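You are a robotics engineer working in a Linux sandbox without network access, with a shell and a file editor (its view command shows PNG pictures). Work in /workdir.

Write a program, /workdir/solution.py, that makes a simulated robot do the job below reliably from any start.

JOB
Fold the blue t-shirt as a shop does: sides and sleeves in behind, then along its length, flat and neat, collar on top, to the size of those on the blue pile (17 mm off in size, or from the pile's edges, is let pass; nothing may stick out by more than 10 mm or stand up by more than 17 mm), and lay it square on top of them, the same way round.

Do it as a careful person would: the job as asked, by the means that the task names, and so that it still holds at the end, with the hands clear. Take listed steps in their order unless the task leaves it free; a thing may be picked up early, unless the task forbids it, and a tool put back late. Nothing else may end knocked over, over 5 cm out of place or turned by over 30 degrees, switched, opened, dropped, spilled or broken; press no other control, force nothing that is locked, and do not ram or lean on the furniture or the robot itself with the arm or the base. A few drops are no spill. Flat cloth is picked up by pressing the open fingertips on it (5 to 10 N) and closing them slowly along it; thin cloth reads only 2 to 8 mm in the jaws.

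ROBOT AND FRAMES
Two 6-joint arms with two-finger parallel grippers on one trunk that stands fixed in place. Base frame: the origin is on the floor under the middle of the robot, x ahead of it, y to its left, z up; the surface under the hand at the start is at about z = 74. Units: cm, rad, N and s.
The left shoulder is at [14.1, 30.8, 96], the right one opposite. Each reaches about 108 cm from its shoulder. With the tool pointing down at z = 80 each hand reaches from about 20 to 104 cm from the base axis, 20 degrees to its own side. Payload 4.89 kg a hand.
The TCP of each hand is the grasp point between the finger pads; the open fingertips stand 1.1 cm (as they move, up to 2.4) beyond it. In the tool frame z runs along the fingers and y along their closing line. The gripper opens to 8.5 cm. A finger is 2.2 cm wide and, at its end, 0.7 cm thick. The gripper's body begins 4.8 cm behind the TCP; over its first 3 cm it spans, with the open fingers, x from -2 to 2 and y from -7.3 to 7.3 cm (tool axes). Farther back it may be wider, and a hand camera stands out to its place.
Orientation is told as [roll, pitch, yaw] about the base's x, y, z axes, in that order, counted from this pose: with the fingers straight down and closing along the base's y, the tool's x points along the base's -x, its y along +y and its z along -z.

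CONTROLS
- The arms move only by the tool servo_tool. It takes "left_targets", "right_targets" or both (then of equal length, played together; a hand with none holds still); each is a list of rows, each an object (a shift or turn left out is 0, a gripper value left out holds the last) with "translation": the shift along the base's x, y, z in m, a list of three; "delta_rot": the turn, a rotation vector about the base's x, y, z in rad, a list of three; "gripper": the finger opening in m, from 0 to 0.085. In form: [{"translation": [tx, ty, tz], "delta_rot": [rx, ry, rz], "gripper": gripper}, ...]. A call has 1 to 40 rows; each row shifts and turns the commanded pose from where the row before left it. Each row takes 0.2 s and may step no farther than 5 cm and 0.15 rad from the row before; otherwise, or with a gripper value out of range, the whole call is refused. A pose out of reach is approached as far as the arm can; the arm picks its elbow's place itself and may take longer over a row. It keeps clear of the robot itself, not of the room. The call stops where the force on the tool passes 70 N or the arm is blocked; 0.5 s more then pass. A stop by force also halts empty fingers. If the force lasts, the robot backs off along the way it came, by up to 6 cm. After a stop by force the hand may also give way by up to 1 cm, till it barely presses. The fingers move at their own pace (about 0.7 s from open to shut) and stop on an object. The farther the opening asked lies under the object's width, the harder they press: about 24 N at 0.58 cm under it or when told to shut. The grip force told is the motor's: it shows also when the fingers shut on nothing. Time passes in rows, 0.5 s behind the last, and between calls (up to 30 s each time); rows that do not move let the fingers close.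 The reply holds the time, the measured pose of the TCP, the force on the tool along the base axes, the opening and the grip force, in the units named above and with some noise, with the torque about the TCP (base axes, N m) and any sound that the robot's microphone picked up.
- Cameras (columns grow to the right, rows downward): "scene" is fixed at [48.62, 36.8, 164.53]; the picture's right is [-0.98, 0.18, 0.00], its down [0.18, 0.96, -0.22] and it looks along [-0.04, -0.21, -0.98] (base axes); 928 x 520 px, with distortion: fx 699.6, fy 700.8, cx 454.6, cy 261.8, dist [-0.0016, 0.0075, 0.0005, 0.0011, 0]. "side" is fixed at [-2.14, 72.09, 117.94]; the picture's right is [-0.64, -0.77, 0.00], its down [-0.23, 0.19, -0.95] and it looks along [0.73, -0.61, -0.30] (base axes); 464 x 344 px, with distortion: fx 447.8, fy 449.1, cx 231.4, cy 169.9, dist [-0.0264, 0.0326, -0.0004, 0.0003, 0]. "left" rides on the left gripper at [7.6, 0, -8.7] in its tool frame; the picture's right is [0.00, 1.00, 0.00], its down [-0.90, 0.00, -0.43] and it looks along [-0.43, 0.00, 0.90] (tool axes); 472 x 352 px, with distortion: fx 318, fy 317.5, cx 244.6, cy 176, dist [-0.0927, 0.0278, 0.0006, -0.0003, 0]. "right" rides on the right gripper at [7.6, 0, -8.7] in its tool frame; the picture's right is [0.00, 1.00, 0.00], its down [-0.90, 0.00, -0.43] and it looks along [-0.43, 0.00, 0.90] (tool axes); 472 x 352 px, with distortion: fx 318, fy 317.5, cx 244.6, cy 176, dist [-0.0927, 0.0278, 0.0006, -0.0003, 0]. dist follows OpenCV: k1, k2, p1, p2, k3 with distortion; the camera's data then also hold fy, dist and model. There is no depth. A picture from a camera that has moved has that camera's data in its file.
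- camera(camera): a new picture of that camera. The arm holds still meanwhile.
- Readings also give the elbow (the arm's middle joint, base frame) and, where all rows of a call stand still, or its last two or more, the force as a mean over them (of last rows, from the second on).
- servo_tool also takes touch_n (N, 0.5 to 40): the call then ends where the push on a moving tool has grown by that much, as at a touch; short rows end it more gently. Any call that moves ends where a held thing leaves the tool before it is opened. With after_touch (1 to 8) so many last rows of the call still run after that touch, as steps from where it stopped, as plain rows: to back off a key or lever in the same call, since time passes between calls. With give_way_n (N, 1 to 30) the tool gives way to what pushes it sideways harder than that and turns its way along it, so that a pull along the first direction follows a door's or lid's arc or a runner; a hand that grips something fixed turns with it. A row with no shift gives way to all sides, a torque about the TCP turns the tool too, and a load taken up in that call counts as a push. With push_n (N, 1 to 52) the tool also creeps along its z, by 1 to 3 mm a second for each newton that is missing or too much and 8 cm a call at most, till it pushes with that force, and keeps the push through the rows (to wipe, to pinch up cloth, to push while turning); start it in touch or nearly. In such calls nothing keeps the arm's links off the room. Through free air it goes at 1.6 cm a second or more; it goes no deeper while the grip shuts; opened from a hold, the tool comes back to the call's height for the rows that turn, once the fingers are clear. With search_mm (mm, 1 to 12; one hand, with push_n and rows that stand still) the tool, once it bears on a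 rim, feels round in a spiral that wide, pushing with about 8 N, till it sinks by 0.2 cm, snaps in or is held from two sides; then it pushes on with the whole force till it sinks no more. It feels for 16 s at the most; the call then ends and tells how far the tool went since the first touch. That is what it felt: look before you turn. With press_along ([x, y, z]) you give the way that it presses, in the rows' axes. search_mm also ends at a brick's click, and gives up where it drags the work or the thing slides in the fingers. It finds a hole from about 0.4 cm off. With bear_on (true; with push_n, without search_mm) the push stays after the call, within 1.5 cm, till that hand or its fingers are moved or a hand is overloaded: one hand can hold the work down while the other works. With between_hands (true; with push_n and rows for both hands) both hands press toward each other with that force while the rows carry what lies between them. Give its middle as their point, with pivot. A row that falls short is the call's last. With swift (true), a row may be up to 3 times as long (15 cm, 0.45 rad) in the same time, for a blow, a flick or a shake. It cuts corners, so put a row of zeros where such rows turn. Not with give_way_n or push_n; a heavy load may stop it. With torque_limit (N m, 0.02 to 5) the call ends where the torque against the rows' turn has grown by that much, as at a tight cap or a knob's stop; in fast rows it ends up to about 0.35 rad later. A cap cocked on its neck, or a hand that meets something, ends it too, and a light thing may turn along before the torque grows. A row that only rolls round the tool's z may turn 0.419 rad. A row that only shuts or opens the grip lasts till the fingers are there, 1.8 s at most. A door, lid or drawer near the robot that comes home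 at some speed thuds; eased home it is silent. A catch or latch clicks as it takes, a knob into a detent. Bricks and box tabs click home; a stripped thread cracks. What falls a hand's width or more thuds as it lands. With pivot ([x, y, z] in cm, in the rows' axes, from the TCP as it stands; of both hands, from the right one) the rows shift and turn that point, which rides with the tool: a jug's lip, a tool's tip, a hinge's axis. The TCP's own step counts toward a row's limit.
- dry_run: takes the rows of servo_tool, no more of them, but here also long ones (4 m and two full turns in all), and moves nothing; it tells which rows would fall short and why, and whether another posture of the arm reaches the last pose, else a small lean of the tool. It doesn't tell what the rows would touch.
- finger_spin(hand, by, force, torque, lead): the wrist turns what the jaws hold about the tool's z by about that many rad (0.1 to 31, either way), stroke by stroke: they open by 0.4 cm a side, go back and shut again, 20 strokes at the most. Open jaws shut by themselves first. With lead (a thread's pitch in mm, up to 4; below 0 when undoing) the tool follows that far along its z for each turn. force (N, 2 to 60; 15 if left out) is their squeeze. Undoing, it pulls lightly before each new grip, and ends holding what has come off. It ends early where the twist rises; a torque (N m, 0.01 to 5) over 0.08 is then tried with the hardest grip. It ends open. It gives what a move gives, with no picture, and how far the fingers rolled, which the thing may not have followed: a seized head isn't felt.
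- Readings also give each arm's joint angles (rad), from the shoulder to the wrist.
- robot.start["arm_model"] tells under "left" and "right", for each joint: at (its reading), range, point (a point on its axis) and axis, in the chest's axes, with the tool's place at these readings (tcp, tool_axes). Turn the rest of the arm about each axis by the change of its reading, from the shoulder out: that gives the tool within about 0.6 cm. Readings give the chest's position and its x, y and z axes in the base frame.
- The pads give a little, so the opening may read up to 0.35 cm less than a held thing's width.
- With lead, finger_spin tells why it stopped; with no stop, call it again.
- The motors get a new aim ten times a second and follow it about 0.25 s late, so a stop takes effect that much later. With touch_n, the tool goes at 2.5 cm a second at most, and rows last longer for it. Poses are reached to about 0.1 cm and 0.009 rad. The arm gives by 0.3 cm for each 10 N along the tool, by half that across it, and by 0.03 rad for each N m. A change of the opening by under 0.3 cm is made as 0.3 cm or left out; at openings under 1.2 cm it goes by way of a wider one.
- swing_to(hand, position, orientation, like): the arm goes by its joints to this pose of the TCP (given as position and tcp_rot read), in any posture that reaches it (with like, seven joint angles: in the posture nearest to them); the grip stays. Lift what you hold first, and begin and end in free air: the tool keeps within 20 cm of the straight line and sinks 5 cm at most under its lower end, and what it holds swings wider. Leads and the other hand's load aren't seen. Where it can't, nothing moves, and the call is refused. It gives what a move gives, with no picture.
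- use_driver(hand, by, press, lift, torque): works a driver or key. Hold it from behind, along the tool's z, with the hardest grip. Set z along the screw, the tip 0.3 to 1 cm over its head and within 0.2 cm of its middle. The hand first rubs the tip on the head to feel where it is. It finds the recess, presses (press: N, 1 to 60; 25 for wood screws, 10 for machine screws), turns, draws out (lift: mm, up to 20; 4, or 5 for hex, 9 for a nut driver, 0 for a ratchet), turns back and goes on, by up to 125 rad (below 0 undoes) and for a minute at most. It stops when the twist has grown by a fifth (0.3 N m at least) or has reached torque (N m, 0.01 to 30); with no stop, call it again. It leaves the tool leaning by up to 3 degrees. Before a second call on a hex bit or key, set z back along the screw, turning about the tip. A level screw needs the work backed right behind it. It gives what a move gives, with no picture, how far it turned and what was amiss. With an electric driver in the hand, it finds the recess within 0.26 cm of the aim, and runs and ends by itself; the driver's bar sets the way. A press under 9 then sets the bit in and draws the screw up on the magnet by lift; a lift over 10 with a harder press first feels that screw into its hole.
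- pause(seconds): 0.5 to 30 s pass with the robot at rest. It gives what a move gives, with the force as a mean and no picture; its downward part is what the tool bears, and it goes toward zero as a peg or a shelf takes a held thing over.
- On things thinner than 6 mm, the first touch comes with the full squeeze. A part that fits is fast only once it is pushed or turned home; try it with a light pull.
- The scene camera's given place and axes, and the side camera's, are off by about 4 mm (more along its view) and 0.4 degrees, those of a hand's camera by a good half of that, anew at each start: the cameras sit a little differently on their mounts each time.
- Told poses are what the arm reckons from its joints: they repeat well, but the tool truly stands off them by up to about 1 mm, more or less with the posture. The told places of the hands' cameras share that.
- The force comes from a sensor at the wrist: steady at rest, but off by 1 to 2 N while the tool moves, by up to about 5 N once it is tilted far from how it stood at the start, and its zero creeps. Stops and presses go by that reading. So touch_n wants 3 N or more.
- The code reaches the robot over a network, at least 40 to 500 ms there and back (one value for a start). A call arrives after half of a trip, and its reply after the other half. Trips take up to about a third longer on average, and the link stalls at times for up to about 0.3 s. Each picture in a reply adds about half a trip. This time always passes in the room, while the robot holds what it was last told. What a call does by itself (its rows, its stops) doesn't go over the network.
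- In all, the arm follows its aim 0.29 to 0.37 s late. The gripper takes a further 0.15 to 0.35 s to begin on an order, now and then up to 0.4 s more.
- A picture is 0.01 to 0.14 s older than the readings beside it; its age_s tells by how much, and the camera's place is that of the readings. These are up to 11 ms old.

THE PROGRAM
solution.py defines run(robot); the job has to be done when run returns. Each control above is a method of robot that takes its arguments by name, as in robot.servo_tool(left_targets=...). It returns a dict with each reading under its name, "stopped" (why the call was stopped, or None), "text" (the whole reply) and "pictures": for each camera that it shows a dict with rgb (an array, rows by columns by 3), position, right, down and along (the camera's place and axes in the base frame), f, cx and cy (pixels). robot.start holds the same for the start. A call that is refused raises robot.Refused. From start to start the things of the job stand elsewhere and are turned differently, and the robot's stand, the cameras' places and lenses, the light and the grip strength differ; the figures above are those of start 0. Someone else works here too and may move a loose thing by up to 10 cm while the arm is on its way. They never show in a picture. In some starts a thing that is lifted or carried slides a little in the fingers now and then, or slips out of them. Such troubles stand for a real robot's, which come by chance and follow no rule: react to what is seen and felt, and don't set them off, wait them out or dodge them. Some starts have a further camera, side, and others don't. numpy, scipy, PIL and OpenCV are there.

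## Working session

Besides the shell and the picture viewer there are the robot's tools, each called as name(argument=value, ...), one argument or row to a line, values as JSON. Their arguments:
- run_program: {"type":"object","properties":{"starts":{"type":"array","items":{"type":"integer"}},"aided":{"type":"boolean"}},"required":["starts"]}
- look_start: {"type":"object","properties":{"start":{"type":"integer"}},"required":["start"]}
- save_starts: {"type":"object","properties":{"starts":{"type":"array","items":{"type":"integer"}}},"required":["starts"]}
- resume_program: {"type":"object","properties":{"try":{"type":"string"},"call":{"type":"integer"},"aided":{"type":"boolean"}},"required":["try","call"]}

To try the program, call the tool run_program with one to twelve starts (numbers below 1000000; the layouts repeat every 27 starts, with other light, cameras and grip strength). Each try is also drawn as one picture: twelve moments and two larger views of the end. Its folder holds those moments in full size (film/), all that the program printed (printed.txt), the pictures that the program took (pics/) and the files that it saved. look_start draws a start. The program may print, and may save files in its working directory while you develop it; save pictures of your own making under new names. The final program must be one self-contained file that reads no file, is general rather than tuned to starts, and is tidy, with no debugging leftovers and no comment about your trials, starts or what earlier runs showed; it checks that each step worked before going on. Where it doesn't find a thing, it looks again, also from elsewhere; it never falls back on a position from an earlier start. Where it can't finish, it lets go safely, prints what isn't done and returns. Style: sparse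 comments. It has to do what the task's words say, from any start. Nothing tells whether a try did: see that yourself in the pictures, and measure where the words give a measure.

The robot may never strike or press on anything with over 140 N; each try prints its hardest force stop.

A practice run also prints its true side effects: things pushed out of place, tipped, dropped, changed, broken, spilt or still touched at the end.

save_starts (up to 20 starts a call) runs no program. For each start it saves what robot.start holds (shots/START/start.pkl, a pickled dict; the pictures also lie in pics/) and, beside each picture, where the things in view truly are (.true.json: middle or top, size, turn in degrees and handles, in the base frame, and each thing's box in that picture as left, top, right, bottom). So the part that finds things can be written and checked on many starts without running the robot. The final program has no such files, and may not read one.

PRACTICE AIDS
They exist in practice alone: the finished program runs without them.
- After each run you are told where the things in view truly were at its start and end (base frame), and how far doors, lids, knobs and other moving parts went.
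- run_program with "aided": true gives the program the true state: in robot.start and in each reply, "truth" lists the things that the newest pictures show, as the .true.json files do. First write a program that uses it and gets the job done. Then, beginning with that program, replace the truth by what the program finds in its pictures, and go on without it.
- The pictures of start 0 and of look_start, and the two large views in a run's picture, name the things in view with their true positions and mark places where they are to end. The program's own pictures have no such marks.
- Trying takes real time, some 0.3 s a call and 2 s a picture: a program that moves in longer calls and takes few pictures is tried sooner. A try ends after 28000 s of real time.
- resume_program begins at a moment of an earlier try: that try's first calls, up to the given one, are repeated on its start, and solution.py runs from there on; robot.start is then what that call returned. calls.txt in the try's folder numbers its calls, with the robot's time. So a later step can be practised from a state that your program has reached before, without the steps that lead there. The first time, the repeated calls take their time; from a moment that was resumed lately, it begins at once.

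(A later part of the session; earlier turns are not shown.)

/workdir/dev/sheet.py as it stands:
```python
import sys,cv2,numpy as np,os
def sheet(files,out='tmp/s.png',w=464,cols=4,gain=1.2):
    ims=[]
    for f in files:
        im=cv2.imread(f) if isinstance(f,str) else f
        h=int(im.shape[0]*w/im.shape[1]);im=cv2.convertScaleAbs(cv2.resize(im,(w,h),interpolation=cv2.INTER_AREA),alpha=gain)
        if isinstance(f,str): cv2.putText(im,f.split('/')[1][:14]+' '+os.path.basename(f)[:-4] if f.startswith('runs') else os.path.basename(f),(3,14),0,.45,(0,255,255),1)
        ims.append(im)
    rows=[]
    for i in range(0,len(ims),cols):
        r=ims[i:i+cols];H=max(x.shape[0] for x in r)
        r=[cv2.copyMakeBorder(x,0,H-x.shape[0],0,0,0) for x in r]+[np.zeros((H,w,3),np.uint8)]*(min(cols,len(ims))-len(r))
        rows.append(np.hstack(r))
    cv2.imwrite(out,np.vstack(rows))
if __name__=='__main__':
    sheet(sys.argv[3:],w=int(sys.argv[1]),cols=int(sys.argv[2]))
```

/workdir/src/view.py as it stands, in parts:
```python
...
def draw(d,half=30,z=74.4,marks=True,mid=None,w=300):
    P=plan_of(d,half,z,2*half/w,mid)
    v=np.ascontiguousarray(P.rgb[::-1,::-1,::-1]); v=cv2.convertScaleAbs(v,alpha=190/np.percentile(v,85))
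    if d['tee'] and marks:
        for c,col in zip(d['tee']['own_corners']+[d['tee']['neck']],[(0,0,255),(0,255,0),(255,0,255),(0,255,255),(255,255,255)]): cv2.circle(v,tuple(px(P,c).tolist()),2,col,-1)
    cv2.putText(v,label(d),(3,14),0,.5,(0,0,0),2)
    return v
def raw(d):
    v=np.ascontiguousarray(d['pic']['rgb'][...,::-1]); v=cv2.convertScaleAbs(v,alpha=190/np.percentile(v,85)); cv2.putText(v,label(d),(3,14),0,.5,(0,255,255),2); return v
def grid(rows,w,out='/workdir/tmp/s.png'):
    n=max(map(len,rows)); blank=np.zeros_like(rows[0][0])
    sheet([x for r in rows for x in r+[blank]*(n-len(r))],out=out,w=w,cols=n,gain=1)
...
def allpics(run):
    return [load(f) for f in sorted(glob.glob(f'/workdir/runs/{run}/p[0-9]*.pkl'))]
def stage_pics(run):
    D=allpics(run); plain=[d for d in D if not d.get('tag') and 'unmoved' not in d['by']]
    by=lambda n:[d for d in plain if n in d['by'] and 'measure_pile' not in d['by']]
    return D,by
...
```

```bash
cd /workdir; for s in 150 138 148 152 154; do echo "== $s"; grep -v "^\[....\] #" runs/021_start$s/log.txt | grep -v -E "changed|survey|relief|edge, spot|layout" | cut -c1-165; done
```

```text
== 150
[  27] pile [42.22, 21.63] -4.46 18.27 22.32 79.73 [0.36, -4.19]
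[  33] spread 0 340.16 [] 0 None 13.99
[ 351] span 28.33 1 False
[ 460] spread 1 1176.84 [0.83, 0.81, 0.78] 0.81 None 23.74
[ 698] span 26.9 1 True
[ 837] spread 2 1292.6 [0.89, 0.82, 0.8] 0.89 None 24.34
[ 837] flat? [5.07, 3.7, 3.29, 2.81, 1.98, 1.58, 1.06] 42.79 [0.81, 0.87, 0.97, 1.01, 0.99, 0.94] [25.15, 21.28] 1292.6
[ 851] stretch 28.69 30.5 2.46 True
[ 886] spread 3 1318.32 [0.91, 0.81, 0.79] 0.91 None 23.86
[ 886] flat? [3.93, 2.49, 1.49, 1.16, 1.05, 0.99, 0.88] 43.21 [0.8, 0.87, 0.98, 1.02, 1.0, 0.94] [24.99, 20.89] 1318.32
[1007] span 47.24 1 False
[1130] spread 4 869.0 [0.77, 0.68, 0.6] 0.77 None 36.23
[1269] span 33.12 1 False
[1415] spread 5 1324.08 [0.87, 0.84, 0.81] 0.87 None 23.94
[1415] flat? [3.0, 1.03, 1.3, 1.64, 0.67, 0.32, 0.14] 43.41 [0.83, 0.89, 0.92, 1.0, 1.0, 0.95] [24.11, 22.75] 1324.08
[1433] stretch 30.78 31.71 1.41 True
[1473] spread 6 1322.36 [0.88, 0.82, 0.81] 0.88 None 24.0
[1473] flat? [2.29, 0.04, 0.32, 0.58, 0.5, 0.5, 0.4] 43.08 [0.81, 0.87, 0.93, 0.96, 0.99, 0.95] [24.82, 21.85] 1322.36
[1610] span 26.22 -1 True
[1773] spread 7 1292.28 [0.97, 0.86, 0.79] 0.97 None 19.94
[1773] flat? [0.39, 0.39, 0.59, 0.59, 0.59, 0.59, 0.99] 39.75 [0.87, 0.91, 0.93, 0.93, 0.91, 0.92] [19.12, 21.69] 1292.28
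[1794] stretch 31.77 31.57 1.02 True
[1829] spread 8 1305.24 [0.98, 0.79, 0.72] 0.98 None 20.32
[1829] flat? [-0.01, -0.21, -0.41, -0.21, -0.41, -0.41, -0.01] 39.58 [0.87, 0.9, 0.93, 0.92, 0.91, 0.91] [19.26, 21.56] 1305.24
[1947] span 29.67 -1 True
[2106] spread 9 1265.68 [0.96, 0.82] 0.96 None 20.54
[2106] flat? [0.19, 0.19, 0.39, 0.19, 0.19, 0.39, 0.59] 39.49 [0.87, 0.9, 0.92, 0.88, 0.91, 0.92] [19.13, 18.28] 1265.68
[2281] span 29.21 -1 True
[2436] spread 10 1330.44 [0.98, 0.83, 0.75] 0.98 None 20.14
[2436] flat? [0.19, 0.19, 0.39, 0.39, 0.19, 0.19, -0.01] 42.79 [0.9, 0.95, 0.98, 0.99, 0.98, 0.93] [19.51, 18.7] 1330.44
[2436] beyond 1 [7.43, 10.23]
[2596] kept [-0.2, -0.0, 0.66]
[2596] beyond 1 [-0.37, -0.96]
[2596] first crease -0.02 0.54
[2596] beyond -1 [8.35, 9.8]
[2833] kept [0.03, 1.23, 0.01]
[2833] beyond -1 [-0.08, -1.03]
[2848] strip [65.53, -16.76] 1.13 17.01 43.52
== 138
[  25] pile [57.33, 65.95] -24.16 18.28 22.32 80.13 [0.34, -4.17]
[  31] spread 0 335.28 [] 0 None 19.54
[ 262] span 26.35 1 False
[ 387] spread 1 1120.84 [0.83, 0.82, 0.82] 0.82 None 12.25
[ 527] span 30.4 -1 True
[ 698] spread 2 1324.6 [0.92, 0.76, 0.76] 0.92 None 7.45
[ 698] flat? [0.58, 0.97, 0.97, 1.37, 1.57, 1.97, 1.97] 42.32 [0.92, 0.93, 0.95, 0.97, 0.97, 0.93] [20.4, 21.15] 1324.6
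[ 713] stretch 31.18 30.43 1.58 True
[ 757] spread 3 1336.2 [0.96, 0.85, 0.82] 0.96 None 7.69
[ 757] flat? [1.0, 0.6, -0.0, -0.2, -0.0, 0.4, 0.4] 41.66 [0.9, 0.92, 0.95, 0.95, 0.97, 0.91] [19.57, 22.46] 1336.2
[ 944] span 29.95 1 True
[1093] spread 4 1172.76 [0.87, 0.85, 0.74] 0.87 None 19.7
[1111] stretch 29.76 29.79 1.92 True
[1157] spread 5 1227.28 [0.91, 0.87, 0.76] 0.91 None 20.16
[1295] span 36.33 1 False
[1461] spread 6 1215.36 [0.94, 0.81, 0.77] 0.94 [68.7, 0.32] 16.85
[1461] flat? [0.37, 0.17, 0.37, 0.57, 0.79, 0.97, 0.79] 36.15 [0.84, 0.83, 0.82, 0.82, 0.81, 0.8] [22.33, 24.32] 1215.36
[1479] stretch 31.85 31.35 1.12 True
[1523] spread 7 1194.52 [0.95, 0.82, 0.79] 0.95 [68.29, 0.79] 17.03
[1523] flat? [0.12, 0.12, 0.15, -0.05, 0.69, 0.69, 0.49] 35.84 [0.83, 0.81, 0.8, 0.8, 0.79, 0.78] [22.18, 24.22] 1194.52
[1728] span 29.96 1 True
[1862] spread 8 1427.16 [0.94, 0.76, 0.75] 0.94 None 11.45
[1862] flat? [0.6, 0.6, 0.8, 0.8, 0.8, 0.8, 1.0] 43.58 [0.93, 0.97, 1.01, 1.01, 1.0, 0.95] [22.92, 23.68] 1427.16
[1862] beyond 1 [7.22, 13.62]
[2039] kept [0.31, 0.1, 0.38]
[2039] beyond 1 [-1.28, -0.68]
[2039] first crease 0.03 -0.97
[2039] beyond -1 [7.25, 14.77]
[2249] kept [0.89, 2.69, 0.01]
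[2249] again: the shirt didn't stay in its place while it was folded
[2269] spread 0 750.28 [0.8, 0.8] 0.8 None 12.31
[2535] trouble the shirt slipped from the fingers or the arm was stopped
[2544] spread 1 560.48 [] 0 None 8.65
[2860] span 47.08 1 False
[2969] spread 2 652.36 [0.69, 0.61] 0.69 None 29.14
== 148
[  27] pile [71.89, 32.87] -19.52 18.2 22.16 80.31 [0.33, -4.14]
[  33] spread 0 337.96 [] 0 None 18.21
[ 330] span 27.28 1 False
[ 433] spread 1 1197.76 [0.88, 0.84, 0.81] 0.88 None 5.15
[ 433] flat? [6.63, 5.45, 4.48, 3.58, 2.77, 2.4, 1.88] 43.04 [0.84, 0.89, 0.94, 1.01, 0.95, 0.89] [18.93, 20.45] 1197.76
[ 450] stretch 27.44 29.64 3.08 True
[ 503] spread 2 1233.12 [0.91, 0.83, 0.82] 0.91 None 5.27
[ 503] flat? [3.47, 2.31, 1.77, 1.68, 1.32, 0.96, 0.78] 41.98 [0.81, 0.89, 0.95, 0.96, 0.93, 0.85] [18.4, 22.05] 1233.12
[ 655] span 27.31 -1 True
[ 811] spread 3 1414.48 [0.96, 0.74, 0.73] 0.96 None 3.15
[ 811] flat? [0.99, 0.99, 0.79, 0.79, 0.79, 0.59, 0.79] 43.69 [0.93, 0.97, 1.03, 1.03, 0.99, 0.95] [24.41, 19.69] 1414.48
[ 824] stretch 31.34 31.45 1.13 True
[ 853] spread 4 1414.24 [0.94, 0.74, 0.72] 0.94 None 3.6
[ 853] flat? [0.8, 0.6, 0.6, 0.2, -0.2, -0.4, -0.0] 43.12 [0.92, 0.96, 1.01, 1.01, 0.98, 0.94] [24.05, 19.92] 1414.24
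[ 853] beyond 1 [7.49, 14.21]
[ 993] kept [-0.38, 0.22, 0.45]
[ 993] beyond 1 [0.07, -0.41]
[ 993] first crease -0.0 0.25
[ 993] beyond -1 [7.33, 11.02]
[1177] kept [0.44, 2.64, -0.2]
[1177] again: the shirt didn't stay in its place while it was folded
[1183] spread 0 679.56 [0.72] 0.72 None 3.14
[1377] span 46.31 1 False
[1492] spread 1 612.8 [] 0 None 24.89
[1689] span 40.51 1 False
[1832] spread 2 1200.36 [0.91, 0.82, 0.81] 0.91 [85.19, -1.08] 13.95
[1850] stretch 29.24 27.82 2.89 True
[1886] spread 3 1233.84 [0.93, 0.82, 0.79] 0.93 [86.71, -1.79] 13.97
[2056] span 27.69 1 True
[2156] spread 4 1384.64 [0.94, 0.81, 0.79] 0.94 None 4.75
[2156] flat? [0.6, 1.0, 1.2, 1.2, 1.2, 1.2, 1.2] 43.85 [0.93, 0.97, 1.02, 1.02, 1.0, 0.94] [19.56, 23.64] 1384.64
[2171] stretch 31.09 31.02 1.29 True
[2199] spread 5 1387.92 [0.95, 0.82, 0.75] 0.95 None 5.1
[2199] flat? [0.4, 0.4, 0.2, 0.4, -0.0, -0.0, 0.2] 43.27 [0.92, 0.96, 1.0, 1.01, 0.98, 0.93] [19.63, 23.58] 1387.92
[2199] beyond 1 [7.26, 10.58]
[2377] kept [-0.15, 0.04, 0.26]
[2377] beyond 1 [0.02, 0.53]
[2377] first crease 0.03 0.51
[2377] beyond -1 [8.5, 15.97]
[2563] kept [0.65, 0.86, 0.0]
[2563] beyond -1 [0.04, -0.5]
[2582] strip [76.27, -9.82] -178.66 17.01 43.82
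[2585] slide right -0.03 [76.88, -9.73] [70.25, -7.5] 0.0
[2691] strip [69.95, -7.77] -177.42 17.13 43.25
[2882] package [83.91, -8.01] 2.38 17.63 21.83 [1.1, -2.79] 0.91 0.42
[2882] off stage -6.35 27.82 -0.47 25.91
[2882] slide right 0.23 [83.91, -8.01] [61.19, 9.27] -0.47
[2989] pile [71.89, 32.88] -19.42 18.17 22.19 80.31 [0.34, -4.15]
[2993] package [61.04, 9.18] -25.48 17.73 21.48 [1.02, -2.93] 0.92 0.31
[2994] off stage -0.12 -0.13 0.02 25.95
== 152
[  31] pile [58.15, 36.19] 7.06 18.18 22.29 80.38 [0.34, -4.2]
[  39] spread 0 342.68 [] 0 None 13.0
[ 286] span 28.86 1 False
[ 396] spread 1 1202.48 [0.95, 0.83, 0.81] 0.95 None 9.25
[ 396] flat? [2.27, 1.72, 1.74, 1.82, 1.9, 1.72, 1.46] 42.5 [0.84, 0.89, 0.93, 0.99, 0.92, 0.83] [17.36, 20.59] 1202.48
[ 414] stretch 30.41 30.44 1.6 True
[ 445] spread 2 1227.92 [0.96, 0.83, 0.83] 0.96 None 8.94
[ 445] flat? [1.05, 0.42, 0.51, 0.78, 0.69, 0.25, 0.42] 42.22 [0.83, 0.88, 0.93, 0.99, 0.91, 0.83] [18.13, 20.77] 1227.92
[ 589] span 29.46 -1 True
[ 750] spread 3 1434.0 [0.96, 0.76] 0.96 None 7.45
[ 750] flat? [0.18, 0.18, 0.38, 0.18, -0.02, -0.23, -0.03] 43.41 [0.93, 0.97, 1.02, 1.02, 1.0, 0.95] [20.47, 23.36] 1434.0
[ 750] beyond 1 [7.38, 11.61]
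[ 931] kept [0.01, -0.0, 0.27]
[ 931] beyond 1 [-0.23, -0.2]
[ 931] first crease 0.01 -0.05
[ 931] beyond -1 [8.2, 14.6]
[1139] kept [0.6, 0.59, 0.1]
[1139] beyond -1 [-0.81, -2.81]
[1159] strip [68.64, -1.25] 4.65 16.07 43.78
[1431] package [54.8, -2.11] -178.44 16.22 22.53 [0.93, -4.1] 0.89 0.52
[1431] again: the folded shirt isn't of the pile's size and shape
[1435] spread 0 341.72 [] 0 [58.9, -2.91] 4.3
[1802] spread 1 331.84 [] 0 [59.51, -2.82] 4.28
[2253] span 22.34 1 False
[2387] spread 2 783.08 [0.85, 0.76, 0.76] 0.85 None 15.65
[2387] flat? [6.94, 0.72, -4.12, -1.27, 2.33, 2.6, 3.37] 25.45 [0.56, 0.58, 0.59, 0.59, 0.58, 0.55] [-49.9, -49.9] 783.08
[2642] span 30.36 -1 True
[2892] spread 3 697.32 [0.78, 0.75, 0.67] 0.78 None 4.25
== 154
[  27] pile [52.53, 59.91] 2.13 18.32 22.52 80.18 [0.36, -4.24]
[  33] spread 0 340.04 [] 0 None 21.27
[ 325] span 28.6 1 False
[ 416] spread 1 1200.48 [0.81, 0.79, 0.76] 0.81 None 11.65
[ 577] span 30.41 -1 True
[ 719] spread 2 1212.52 [0.88, 0.84, 0.77] 0.88 None 9.85
[ 719] flat? [-2.75, -3.94, -4.97, -5.77, -6.39, -6.75, -6.57] 37.53 [0.81, 0.89, 0.87, 0.66, 0.67, 0.66] [18.04, 18.95] 1212.52
[ 844] span 41.47 1 False
[ 926] spread 3 1184.48 [0.9, 0.84, 0.82] 0.9 None 19.65
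[ 926] flat? [2.39, 1.79, 2.59, 3.79, 4.39, 4.59, 4.99] 43.33 [0.91, 0.95, 0.97, 1.01, 1.01, 0.98] [13.23, 18.78] 1184.48
[ 942] stretch 29.76 27.67 2.96 True
[ 986] spread 4 1200.4 [0.92, 0.85, 0.79] 0.92 None 19.79
[ 986] flat? [0.92, 1.12, 1.12, 0.72, 1.33, 2.53, 3.33] 42.45 [0.88, 0.91, 0.95, 0.98, 0.99, 0.9] [13.13, 20.27] 1200.4
[1193] span 28.65 -1 True
[1356] spread 5 1226.8 [0.94, 0.83, 0.81] 0.94 None 9.25
[1356] flat? [0.36, 0.36, 0.56, 0.97, 1.18, 1.77, 2.37] 41.66 [0.86, 0.9, 0.94, 0.98, 0.93, 0.88] [14.87, 21.21] 1226.8
[1375] stretch 31.66 30.61 1.5 True
[1420] spread 6 1258.44 [0.96, 0.88, 0.81] 0.96 None 9.46
[1420] flat? [0.59, 0.19, 0.19, -0.01, -0.21, 0.39, 0.59] 42.06 [0.88, 0.91, 0.94, 0.99, 0.95, 0.89] [15.31, 21.65] 1258.44
[1549] span 30.28 -1 True
[1701] spread 7 1262.28 [0.95, 0.84, 0.82] 0.95 None 10.05
[1701] flat? [0.31, 0.31, 0.31, 0.11, 0.31, 0.71, 0.75] 42.05 [0.9, 0.92, 0.94, 0.99, 0.96, 0.91] [15.93, 20.16] 1262.28
[1825] span 30.25 -1 True
[1945] spread 8 1281.8 [0.96, 0.85, 0.81] 0.96 None 8.45
[1945] flat? [0.37, 0.37, 0.17, 0.17, 0.17, 0.37, 0.38] 41.71 [0.89, 0.91, 0.93, 0.98, 0.95, 0.91] [16.99, 20.24] 1281.8
[2195] span 45.89 1 False
[2275] spread 9 1433.64 [0.96, 0.78, 0.77] 0.96 None 15.22
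[2275] flat? [0.42, 0.44, 0.24, 0.24, 0.2, 0.04, -0.14] 42.69 [0.94, 0.98, 0.98, 0.99, 0.96, 0.9] [24.6, 25.41] 1433.64
[2275] beyond 1 [7.19, 15.49]
[2440] kept [0.94, -0.08, 0.42]
[2440] beyond 1 [-1.59, -1.13]
[2440] first crease 0.02 -1.09
[2440] beyond -1 [7.88, 16.22]
[2688] kept [1.12, 1.73, -0.13]
[2688] beyond -1 [-0.08, -0.36]
[2708] strip [72.42, -1.26] -4.08 18.06 43.53
[2904] package [58.15, -0.68] 176.31 18.86 22.29 [-0.34, -3.34] 0.92 0.33
[2904] off stage -33.66 8.51 -3.13 26.59
[2904] slide left 1.19 [58.15, -0.68] [54.97, 15.0] -3.13
```

```bash
cd /workdir; cat > tmp/a11.py <<'EOF'
import sys; sys.path.insert(0,'/workdir/src')
from view import *
# every untagged plain picture in spread / fold stages
run=sys.argv[1]; rows=[]; w=200; n=9
for s in map(int,sys.argv[2:]):
    D,by=stage_pics(f'{run}_start{s}')
    P=[d for d in D if not d.get('tag') and 'unmoved' not in d['by'] and 'measure_pile' not in d['by'] and 'survey' not in d['by'] and 'overhang' not in d['by']]
    ims=[draw(d,28,w=w) for d in P]
    rows+=[ims[i:i+n] for i in range(0,len(ims),n)]
grid(rows,w,'/workdir/tmp/s1.png')
EOF
python3 tmp/a11.py 021 138 148 152
```

```text
(no output)
```

View /workdir/tmp/s1.png

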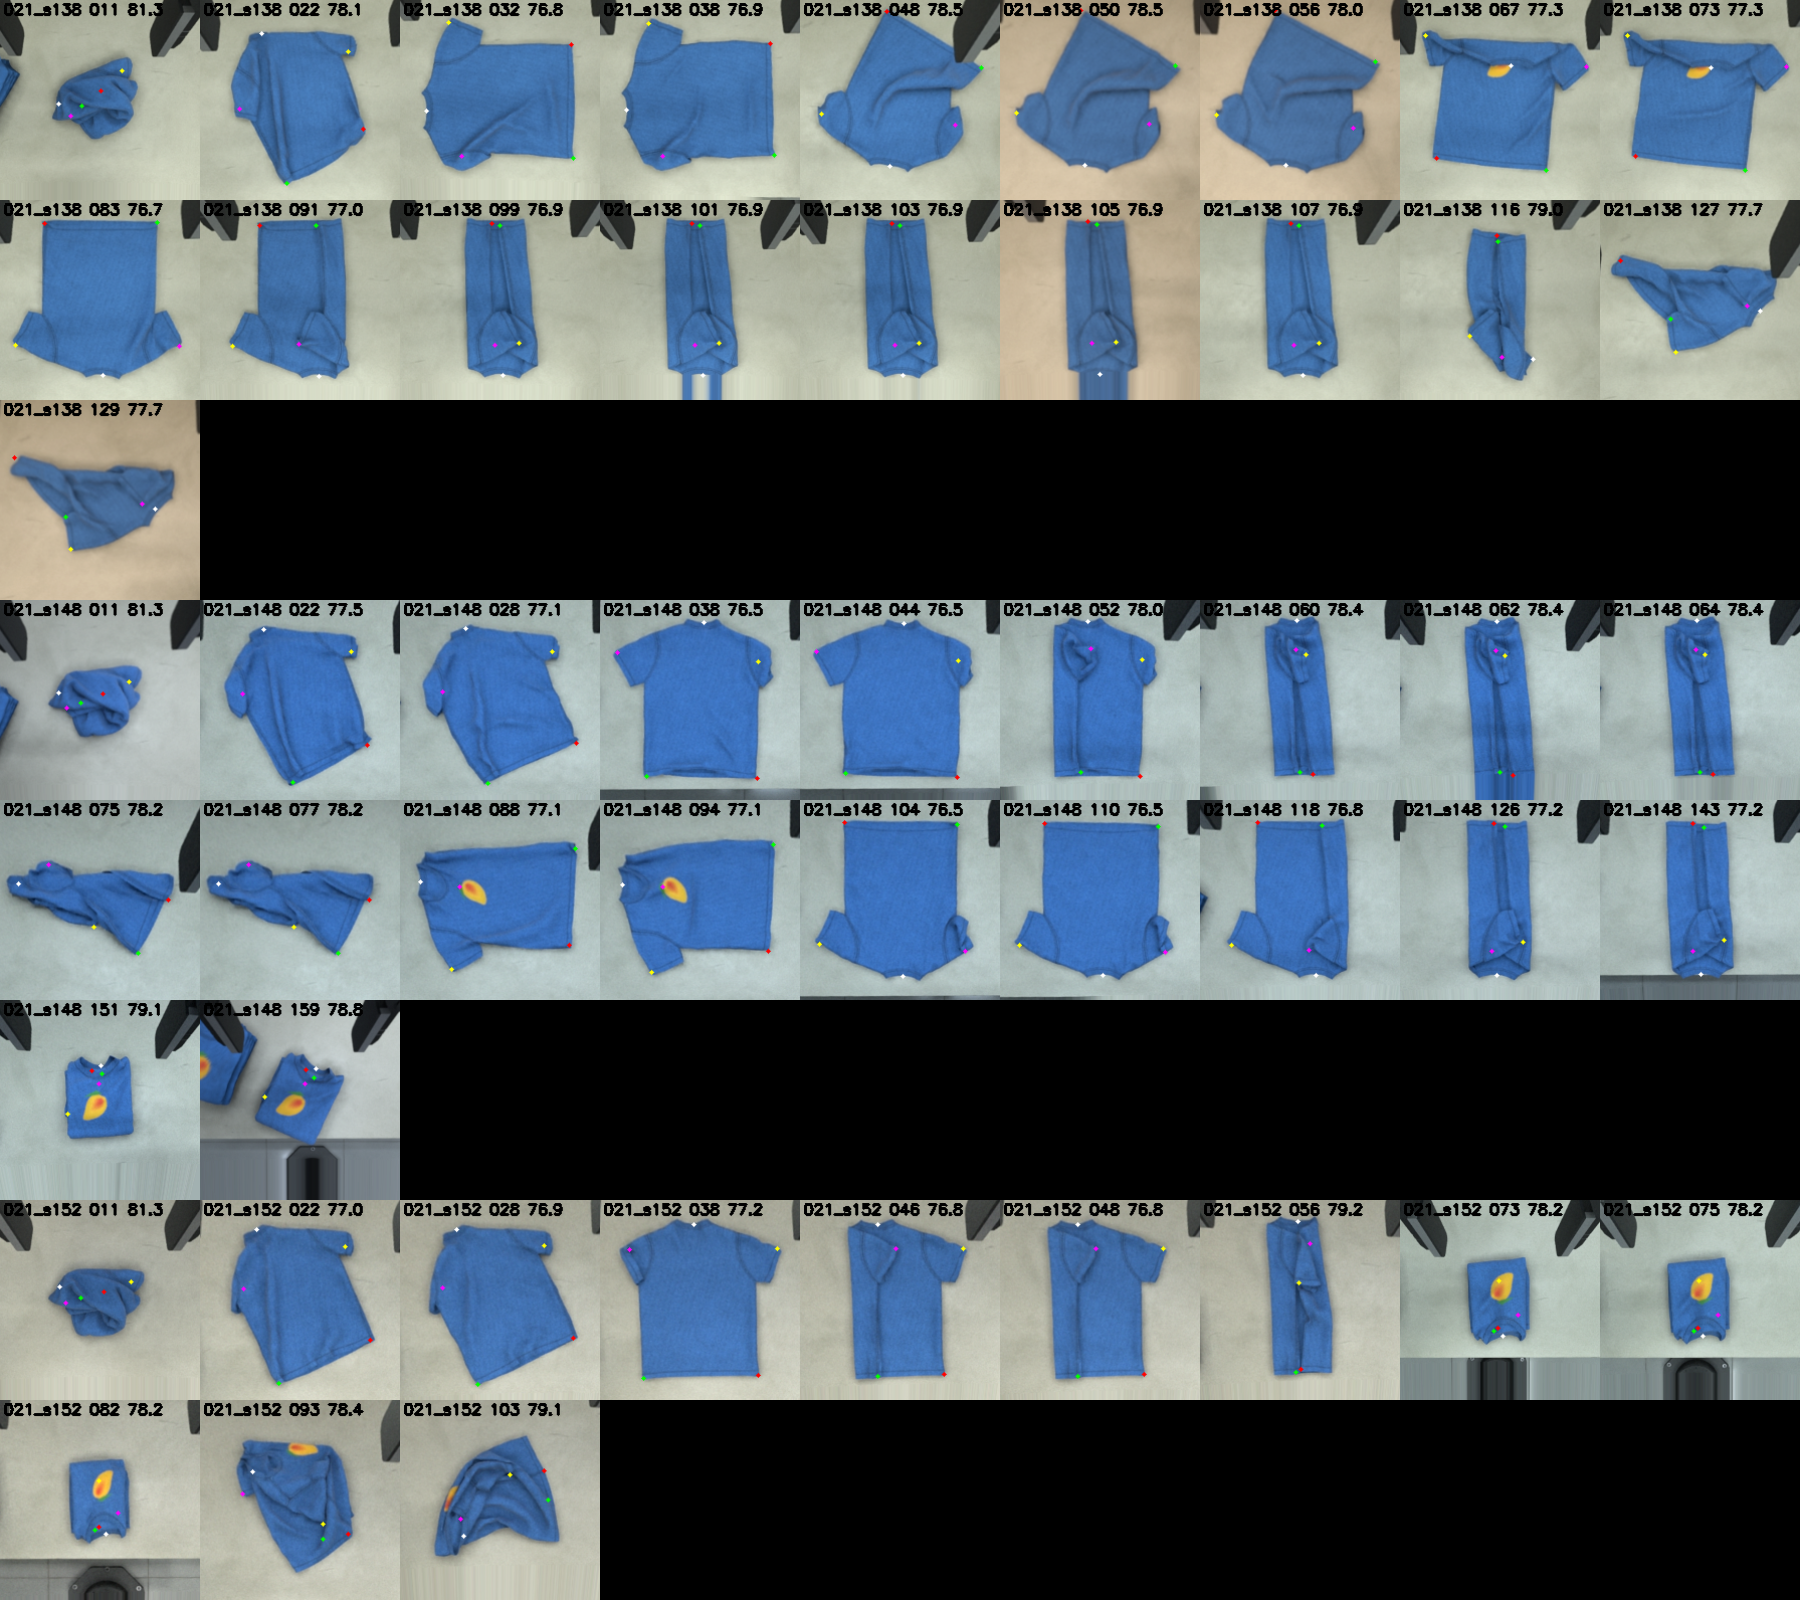

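```bash
cd /workdir; awk '/first crease/,/strip/' runs/021_start152/log.txt | cut -c1-230 | head -24; echo; awk '/first crease/,/again/' runs/021_start148/log.txt | cut -c1-230 | head -14; grep -h "kept" runs/0{19,20,21}_start*/log.txt | awk '{print}' | cut -c8- | paste - - - - | cut -c1-200; python3 - <<'EOF'
import sys; sys.path.insert(0,'/workdir/src')
from view import *
D=allpics('021_start152'); P=[d for d in D if int(d['f'][-7:-4]) in (48,51,56,58,59,60,62)]
print([d['f'][-8:] for d in P])
rows=[[cv2.resize(raw(d),(590,440)) for d in P[:3]],[cv2.resize(raw(d),(590,440)) for d in P[3:6]]]
grid(rows,590,'/workdir/tmp/s2.png')
EOF
```

```text
[ 931] first crease 0.01 -0.05
[ 931] beyond -1 [8.2, 14.6]
[ 938] #49 t=127.6 n=16  ('l', [49.86, -18.94, 82.68], 2.83, [-0.4, -0.7, 0.0]) ('r', [80.05, -24.81, 82.77], 2.8, [0.0, 0.6, -0.4])
[ 940] #50 pic left ([69.9, -5.5, 74.5], 76.8)
[ 940] changed 0.03 2055
[ 946] #51 t=130.0 n=4  ('l', [49.98, -18.99, 76.7], 2.83, [-0.4, -0.8, 0.0]) ('r', [79.88, -24.82, 76.86], 2.8, [0.1, -0.3, -0.8])
[ 977] #52 t=132.4 n=7  ('l', [50.0, -17.95, 76.63], 0.2, [-0.4, -1.8, 4.1]) ('r', [79.86, -23.75, 76.69], 0.2, [-0.2, -1.6, 3.1])
[1039] #53 t=136.4 n=15  ('l', [48.79, -3.54, 77.24], 0.2, [0.5, -0.8, 0.9]) ('r', [79.01, 3.39, 77.45], 0.17, [1.8, 0.5, 0.8])
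[1088] #54 t=140.4 n=13  ('l', [48.83, -0.46, 82.34], 3.0, [-0.2, -0.7, -0.6]) ('r', [78.87, 6.55, 82.52], 2.97, [0.7, -0.5, -1.4])
[1137] #55 t=144.1 n=13  ('l', [42.01, 45.6, 112.0], 8.51, [-0.3, -0.6, -0.9]) ('r', [64.53, -7.78, 122.22], 8.51, [0.4, 0.9, -0.4])
[1139] #56 pic right ([69.1, -1.6, 74.9], 79.2)
[1139] kept [0.6, 0.59, 0.1]
[1139] beyond -1 [-0.81, -2.81]
[1144] #57 t=149.2 n=13  ('l', [78.35, 1.79, 97.27], 8.51, [0.4, 0.2, -0.5]) ('r', [41.98, -48.35, 112.11], 8.51, [0.3, 0.2, 0.1])
[1147] #58 t=151.5 n=2  ('l', [78.45, 1.51, 97.16], 8.51, [-0.6, 0.0, 0.0])
[1148] #59 pic left ([69.1, -1.6, 74.9], 79.2)
[1150] #60 t=153.7 n=3  ('l', [75.38, 6.62, 97.12], 8.51, [0.3, 0.5, -0.5])
[1152] #61 pic left ([69.1, -1.6, 74.9], 79.2)
[1154] #62 t=155.8 n=3  ('l', [80.36, 7.68, 97.12], 8.51, [-0.4, 0.0, 0.1])
[1156] #63 pic left ([69.1, -1.6, 74.9], 79.2)
[1158] #64 t=158.1 n=4  ('l', [75.44, -3.4, 97.12], 8.51, [0.4, 0.7, -0.4])
[1159] #65 pic left ([69.1, -1.6, 74.9], 79.2)
[1159] relief fold_sides
[1159] strip [68.64, -1.25] 4.65 16.07 43.78

[ 993] first crease -0.0 0.25
[ 993] beyond -1 [7.33, 11.02]
[1000] #53 t=128.6 n=17  ('l', [54.99, -23.02, 82.63], 2.84, [-0.4, 0.5, 0.1]) ('r', [85.68, -27.21, 82.65], 2.79, [0.1, -0.4, -0.2])
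[1001] #54 pic left ([74.9, -11.3, 74.6], 78.0)
[1001] changed 0.01 2073
[1009] #55 t=130.5 n=4  ('l', [55.04, -23.0, 76.65], 2.84, [0.1, 0.7, 0.2]) ('r', [85.71, -27.28, 76.9], 2.79, [0.9, -0.2, 0.2])
[1046] #56 t=132.7 n=7  ('l', [54.97, -21.92, 76.57], 0.24, [-0.4, -1.3, 4.1]) ('r', [85.77, -26.17, 76.84], 0.29, [0.2, -0.7, 5.8])
[1102] #57 t=135.9 n=12  ('l', [54.57, -9.36, 77.24], 0.24, [2.2, -0.3, -1.0]) ('r', [85.91, -6.17, 77.46], 0.24, [-0.7, -2.6, 3.1])
[1166] #58 t=140.1 n=13  ('l', [54.57, -6.17, 82.44], 3.04, [0.4, -0.2, -0.2]) ('r', [85.91, -3.07, 82.36], 2.93, [-0.1, 0.0, -0.4])
[1176] #59 t=143.7 n=14  ('l', [41.92, 41.88, 111.95], 8.47, [0.8, 0.3, 0.2]) ('r', [68.03, -13.25, 122.43], 8.51, [-0.3, -1.0, -0.6])
[1177] #60 pic right ([75.2, -6.2, 74.9], 78.4)
[1177] kept [0.44, 2.64, -0.2]
[1177] again: the shirt didn't stay in its place while it was folded
[2377] first crease 0.03 0.51
kept [-0.02, -0.03] 0.33	kept [0.19, -0.01] -0.01	kept [-0.43, -0.02] 0.48	kept [0.29, 0.89] -0.19
kept [-0.35, 0.05] 0.51	kept [0.4, 0.81] 0.01	kept [0.23, 0.03] -0.14	kept [0.67, 1.07] 0.42
kept [0.13, -0.07] 0.65	kept [0.75, 1.16] 0.02	kept [-0.12, 0.29] 0.6	kept [0.4, 0.6] 0.02
kept [-0.23, -0.03] 0.32	kept [0.29, 1.29] 0.13	kept [0.11, -0.09] 0.11	kept [0.07, 0.25] 0.0
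kept [-0.19, 0.01] 0.21	kept [0.01, 1.01] 0.07	kept [-0.5, 0.1] 0.38	kept [0.2, 0.6] 0.0
kept [-0.11, 0.09] 0.48	kept [0.44, 0.64] -0.18	kept [0.08, 0.1] 0.25	kept [0.16, 0.6] 0.01
kept [-0.43, -0.42, 0.43]	kept [0.63, 1.03, -0.01]	kept [-0.27, -0.07, 0.69]	kept [0.34, 0.73, -0.2]
kept [0.07, 0.05, 0.32]	kept [0.74, 0.94, -0.21]	kept [-0.17, -0.17, 0.47]	kept [0.12, 0.91, -0.04]
kept [0.16, -0.04, 0.17]	kept [1.03, 0.83, -0.0]	kept [0.16, -0.04, 0.48]	kept [0.44, 1.44, -0.19]
kept [0.23, 0.23, 0.21]	kept [0.56, 0.96, 0.2]	kept [-0.17, 0.03, 0.32]	kept [0.27, 0.87, -0.01]
kept [0.21, 0.41, 0.68]	kept [0.24, 1.04, 0.02]	kept [-0.11, -0.11, 0.35]	kept [0.41, 0.61, 0.01]
kept [0.35, -0.05, 0.42]	kept [0.4, 1.01, -0.0]	kept [0.42, -0.18, 0.73]	kept [-0.01, 0.79, 0.02]
kept [-0.07, 0.33, 0.45]	kept [0.52, 1.12, 0.0]	kept [-0.47, -0.27, 0.42]	kept [0.05, 0.25, 0.2]
kept [0.31, 0.1, 0.38]	kept [0.89, 2.69, 0.01]	kept [0.08, 0.09, 0.91]	kept [0.01, 0.01, 0.01]
kept [0.2, 0.6, 0.0]	kept [-0.06, -0.06, 0.35]	kept [0.14, 0.74, -0.2]	kept [-0.38, 0.22, 0.45]
kept [0.44, 2.64, -0.2]	kept [-0.15, 0.04, 0.26]	kept [0.65, 0.86, 0.0]	kept [-0.18, 0.42, 0.68]
kept [0.77, 0.97, -0.19]	kept [-0.2, -0.0, 0.66]	kept [0.03, 1.23, 0.01]	kept [0.01, -0.0, 0.27]
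kept [0.6, 0.59, 0.1]	kept [0.94, -0.08, 0.42]	kept [1.12, 1.73, -0.13]	kept [0.41, 0.41, -0.49]
kept [1.11, 1.48, 0.59]	kept [0.07, 0.27, 0.37]	kept [0.6, 0.8, 0.11]	
['p048.pkl', 'p056.pkl', 'p059.pkl']
```

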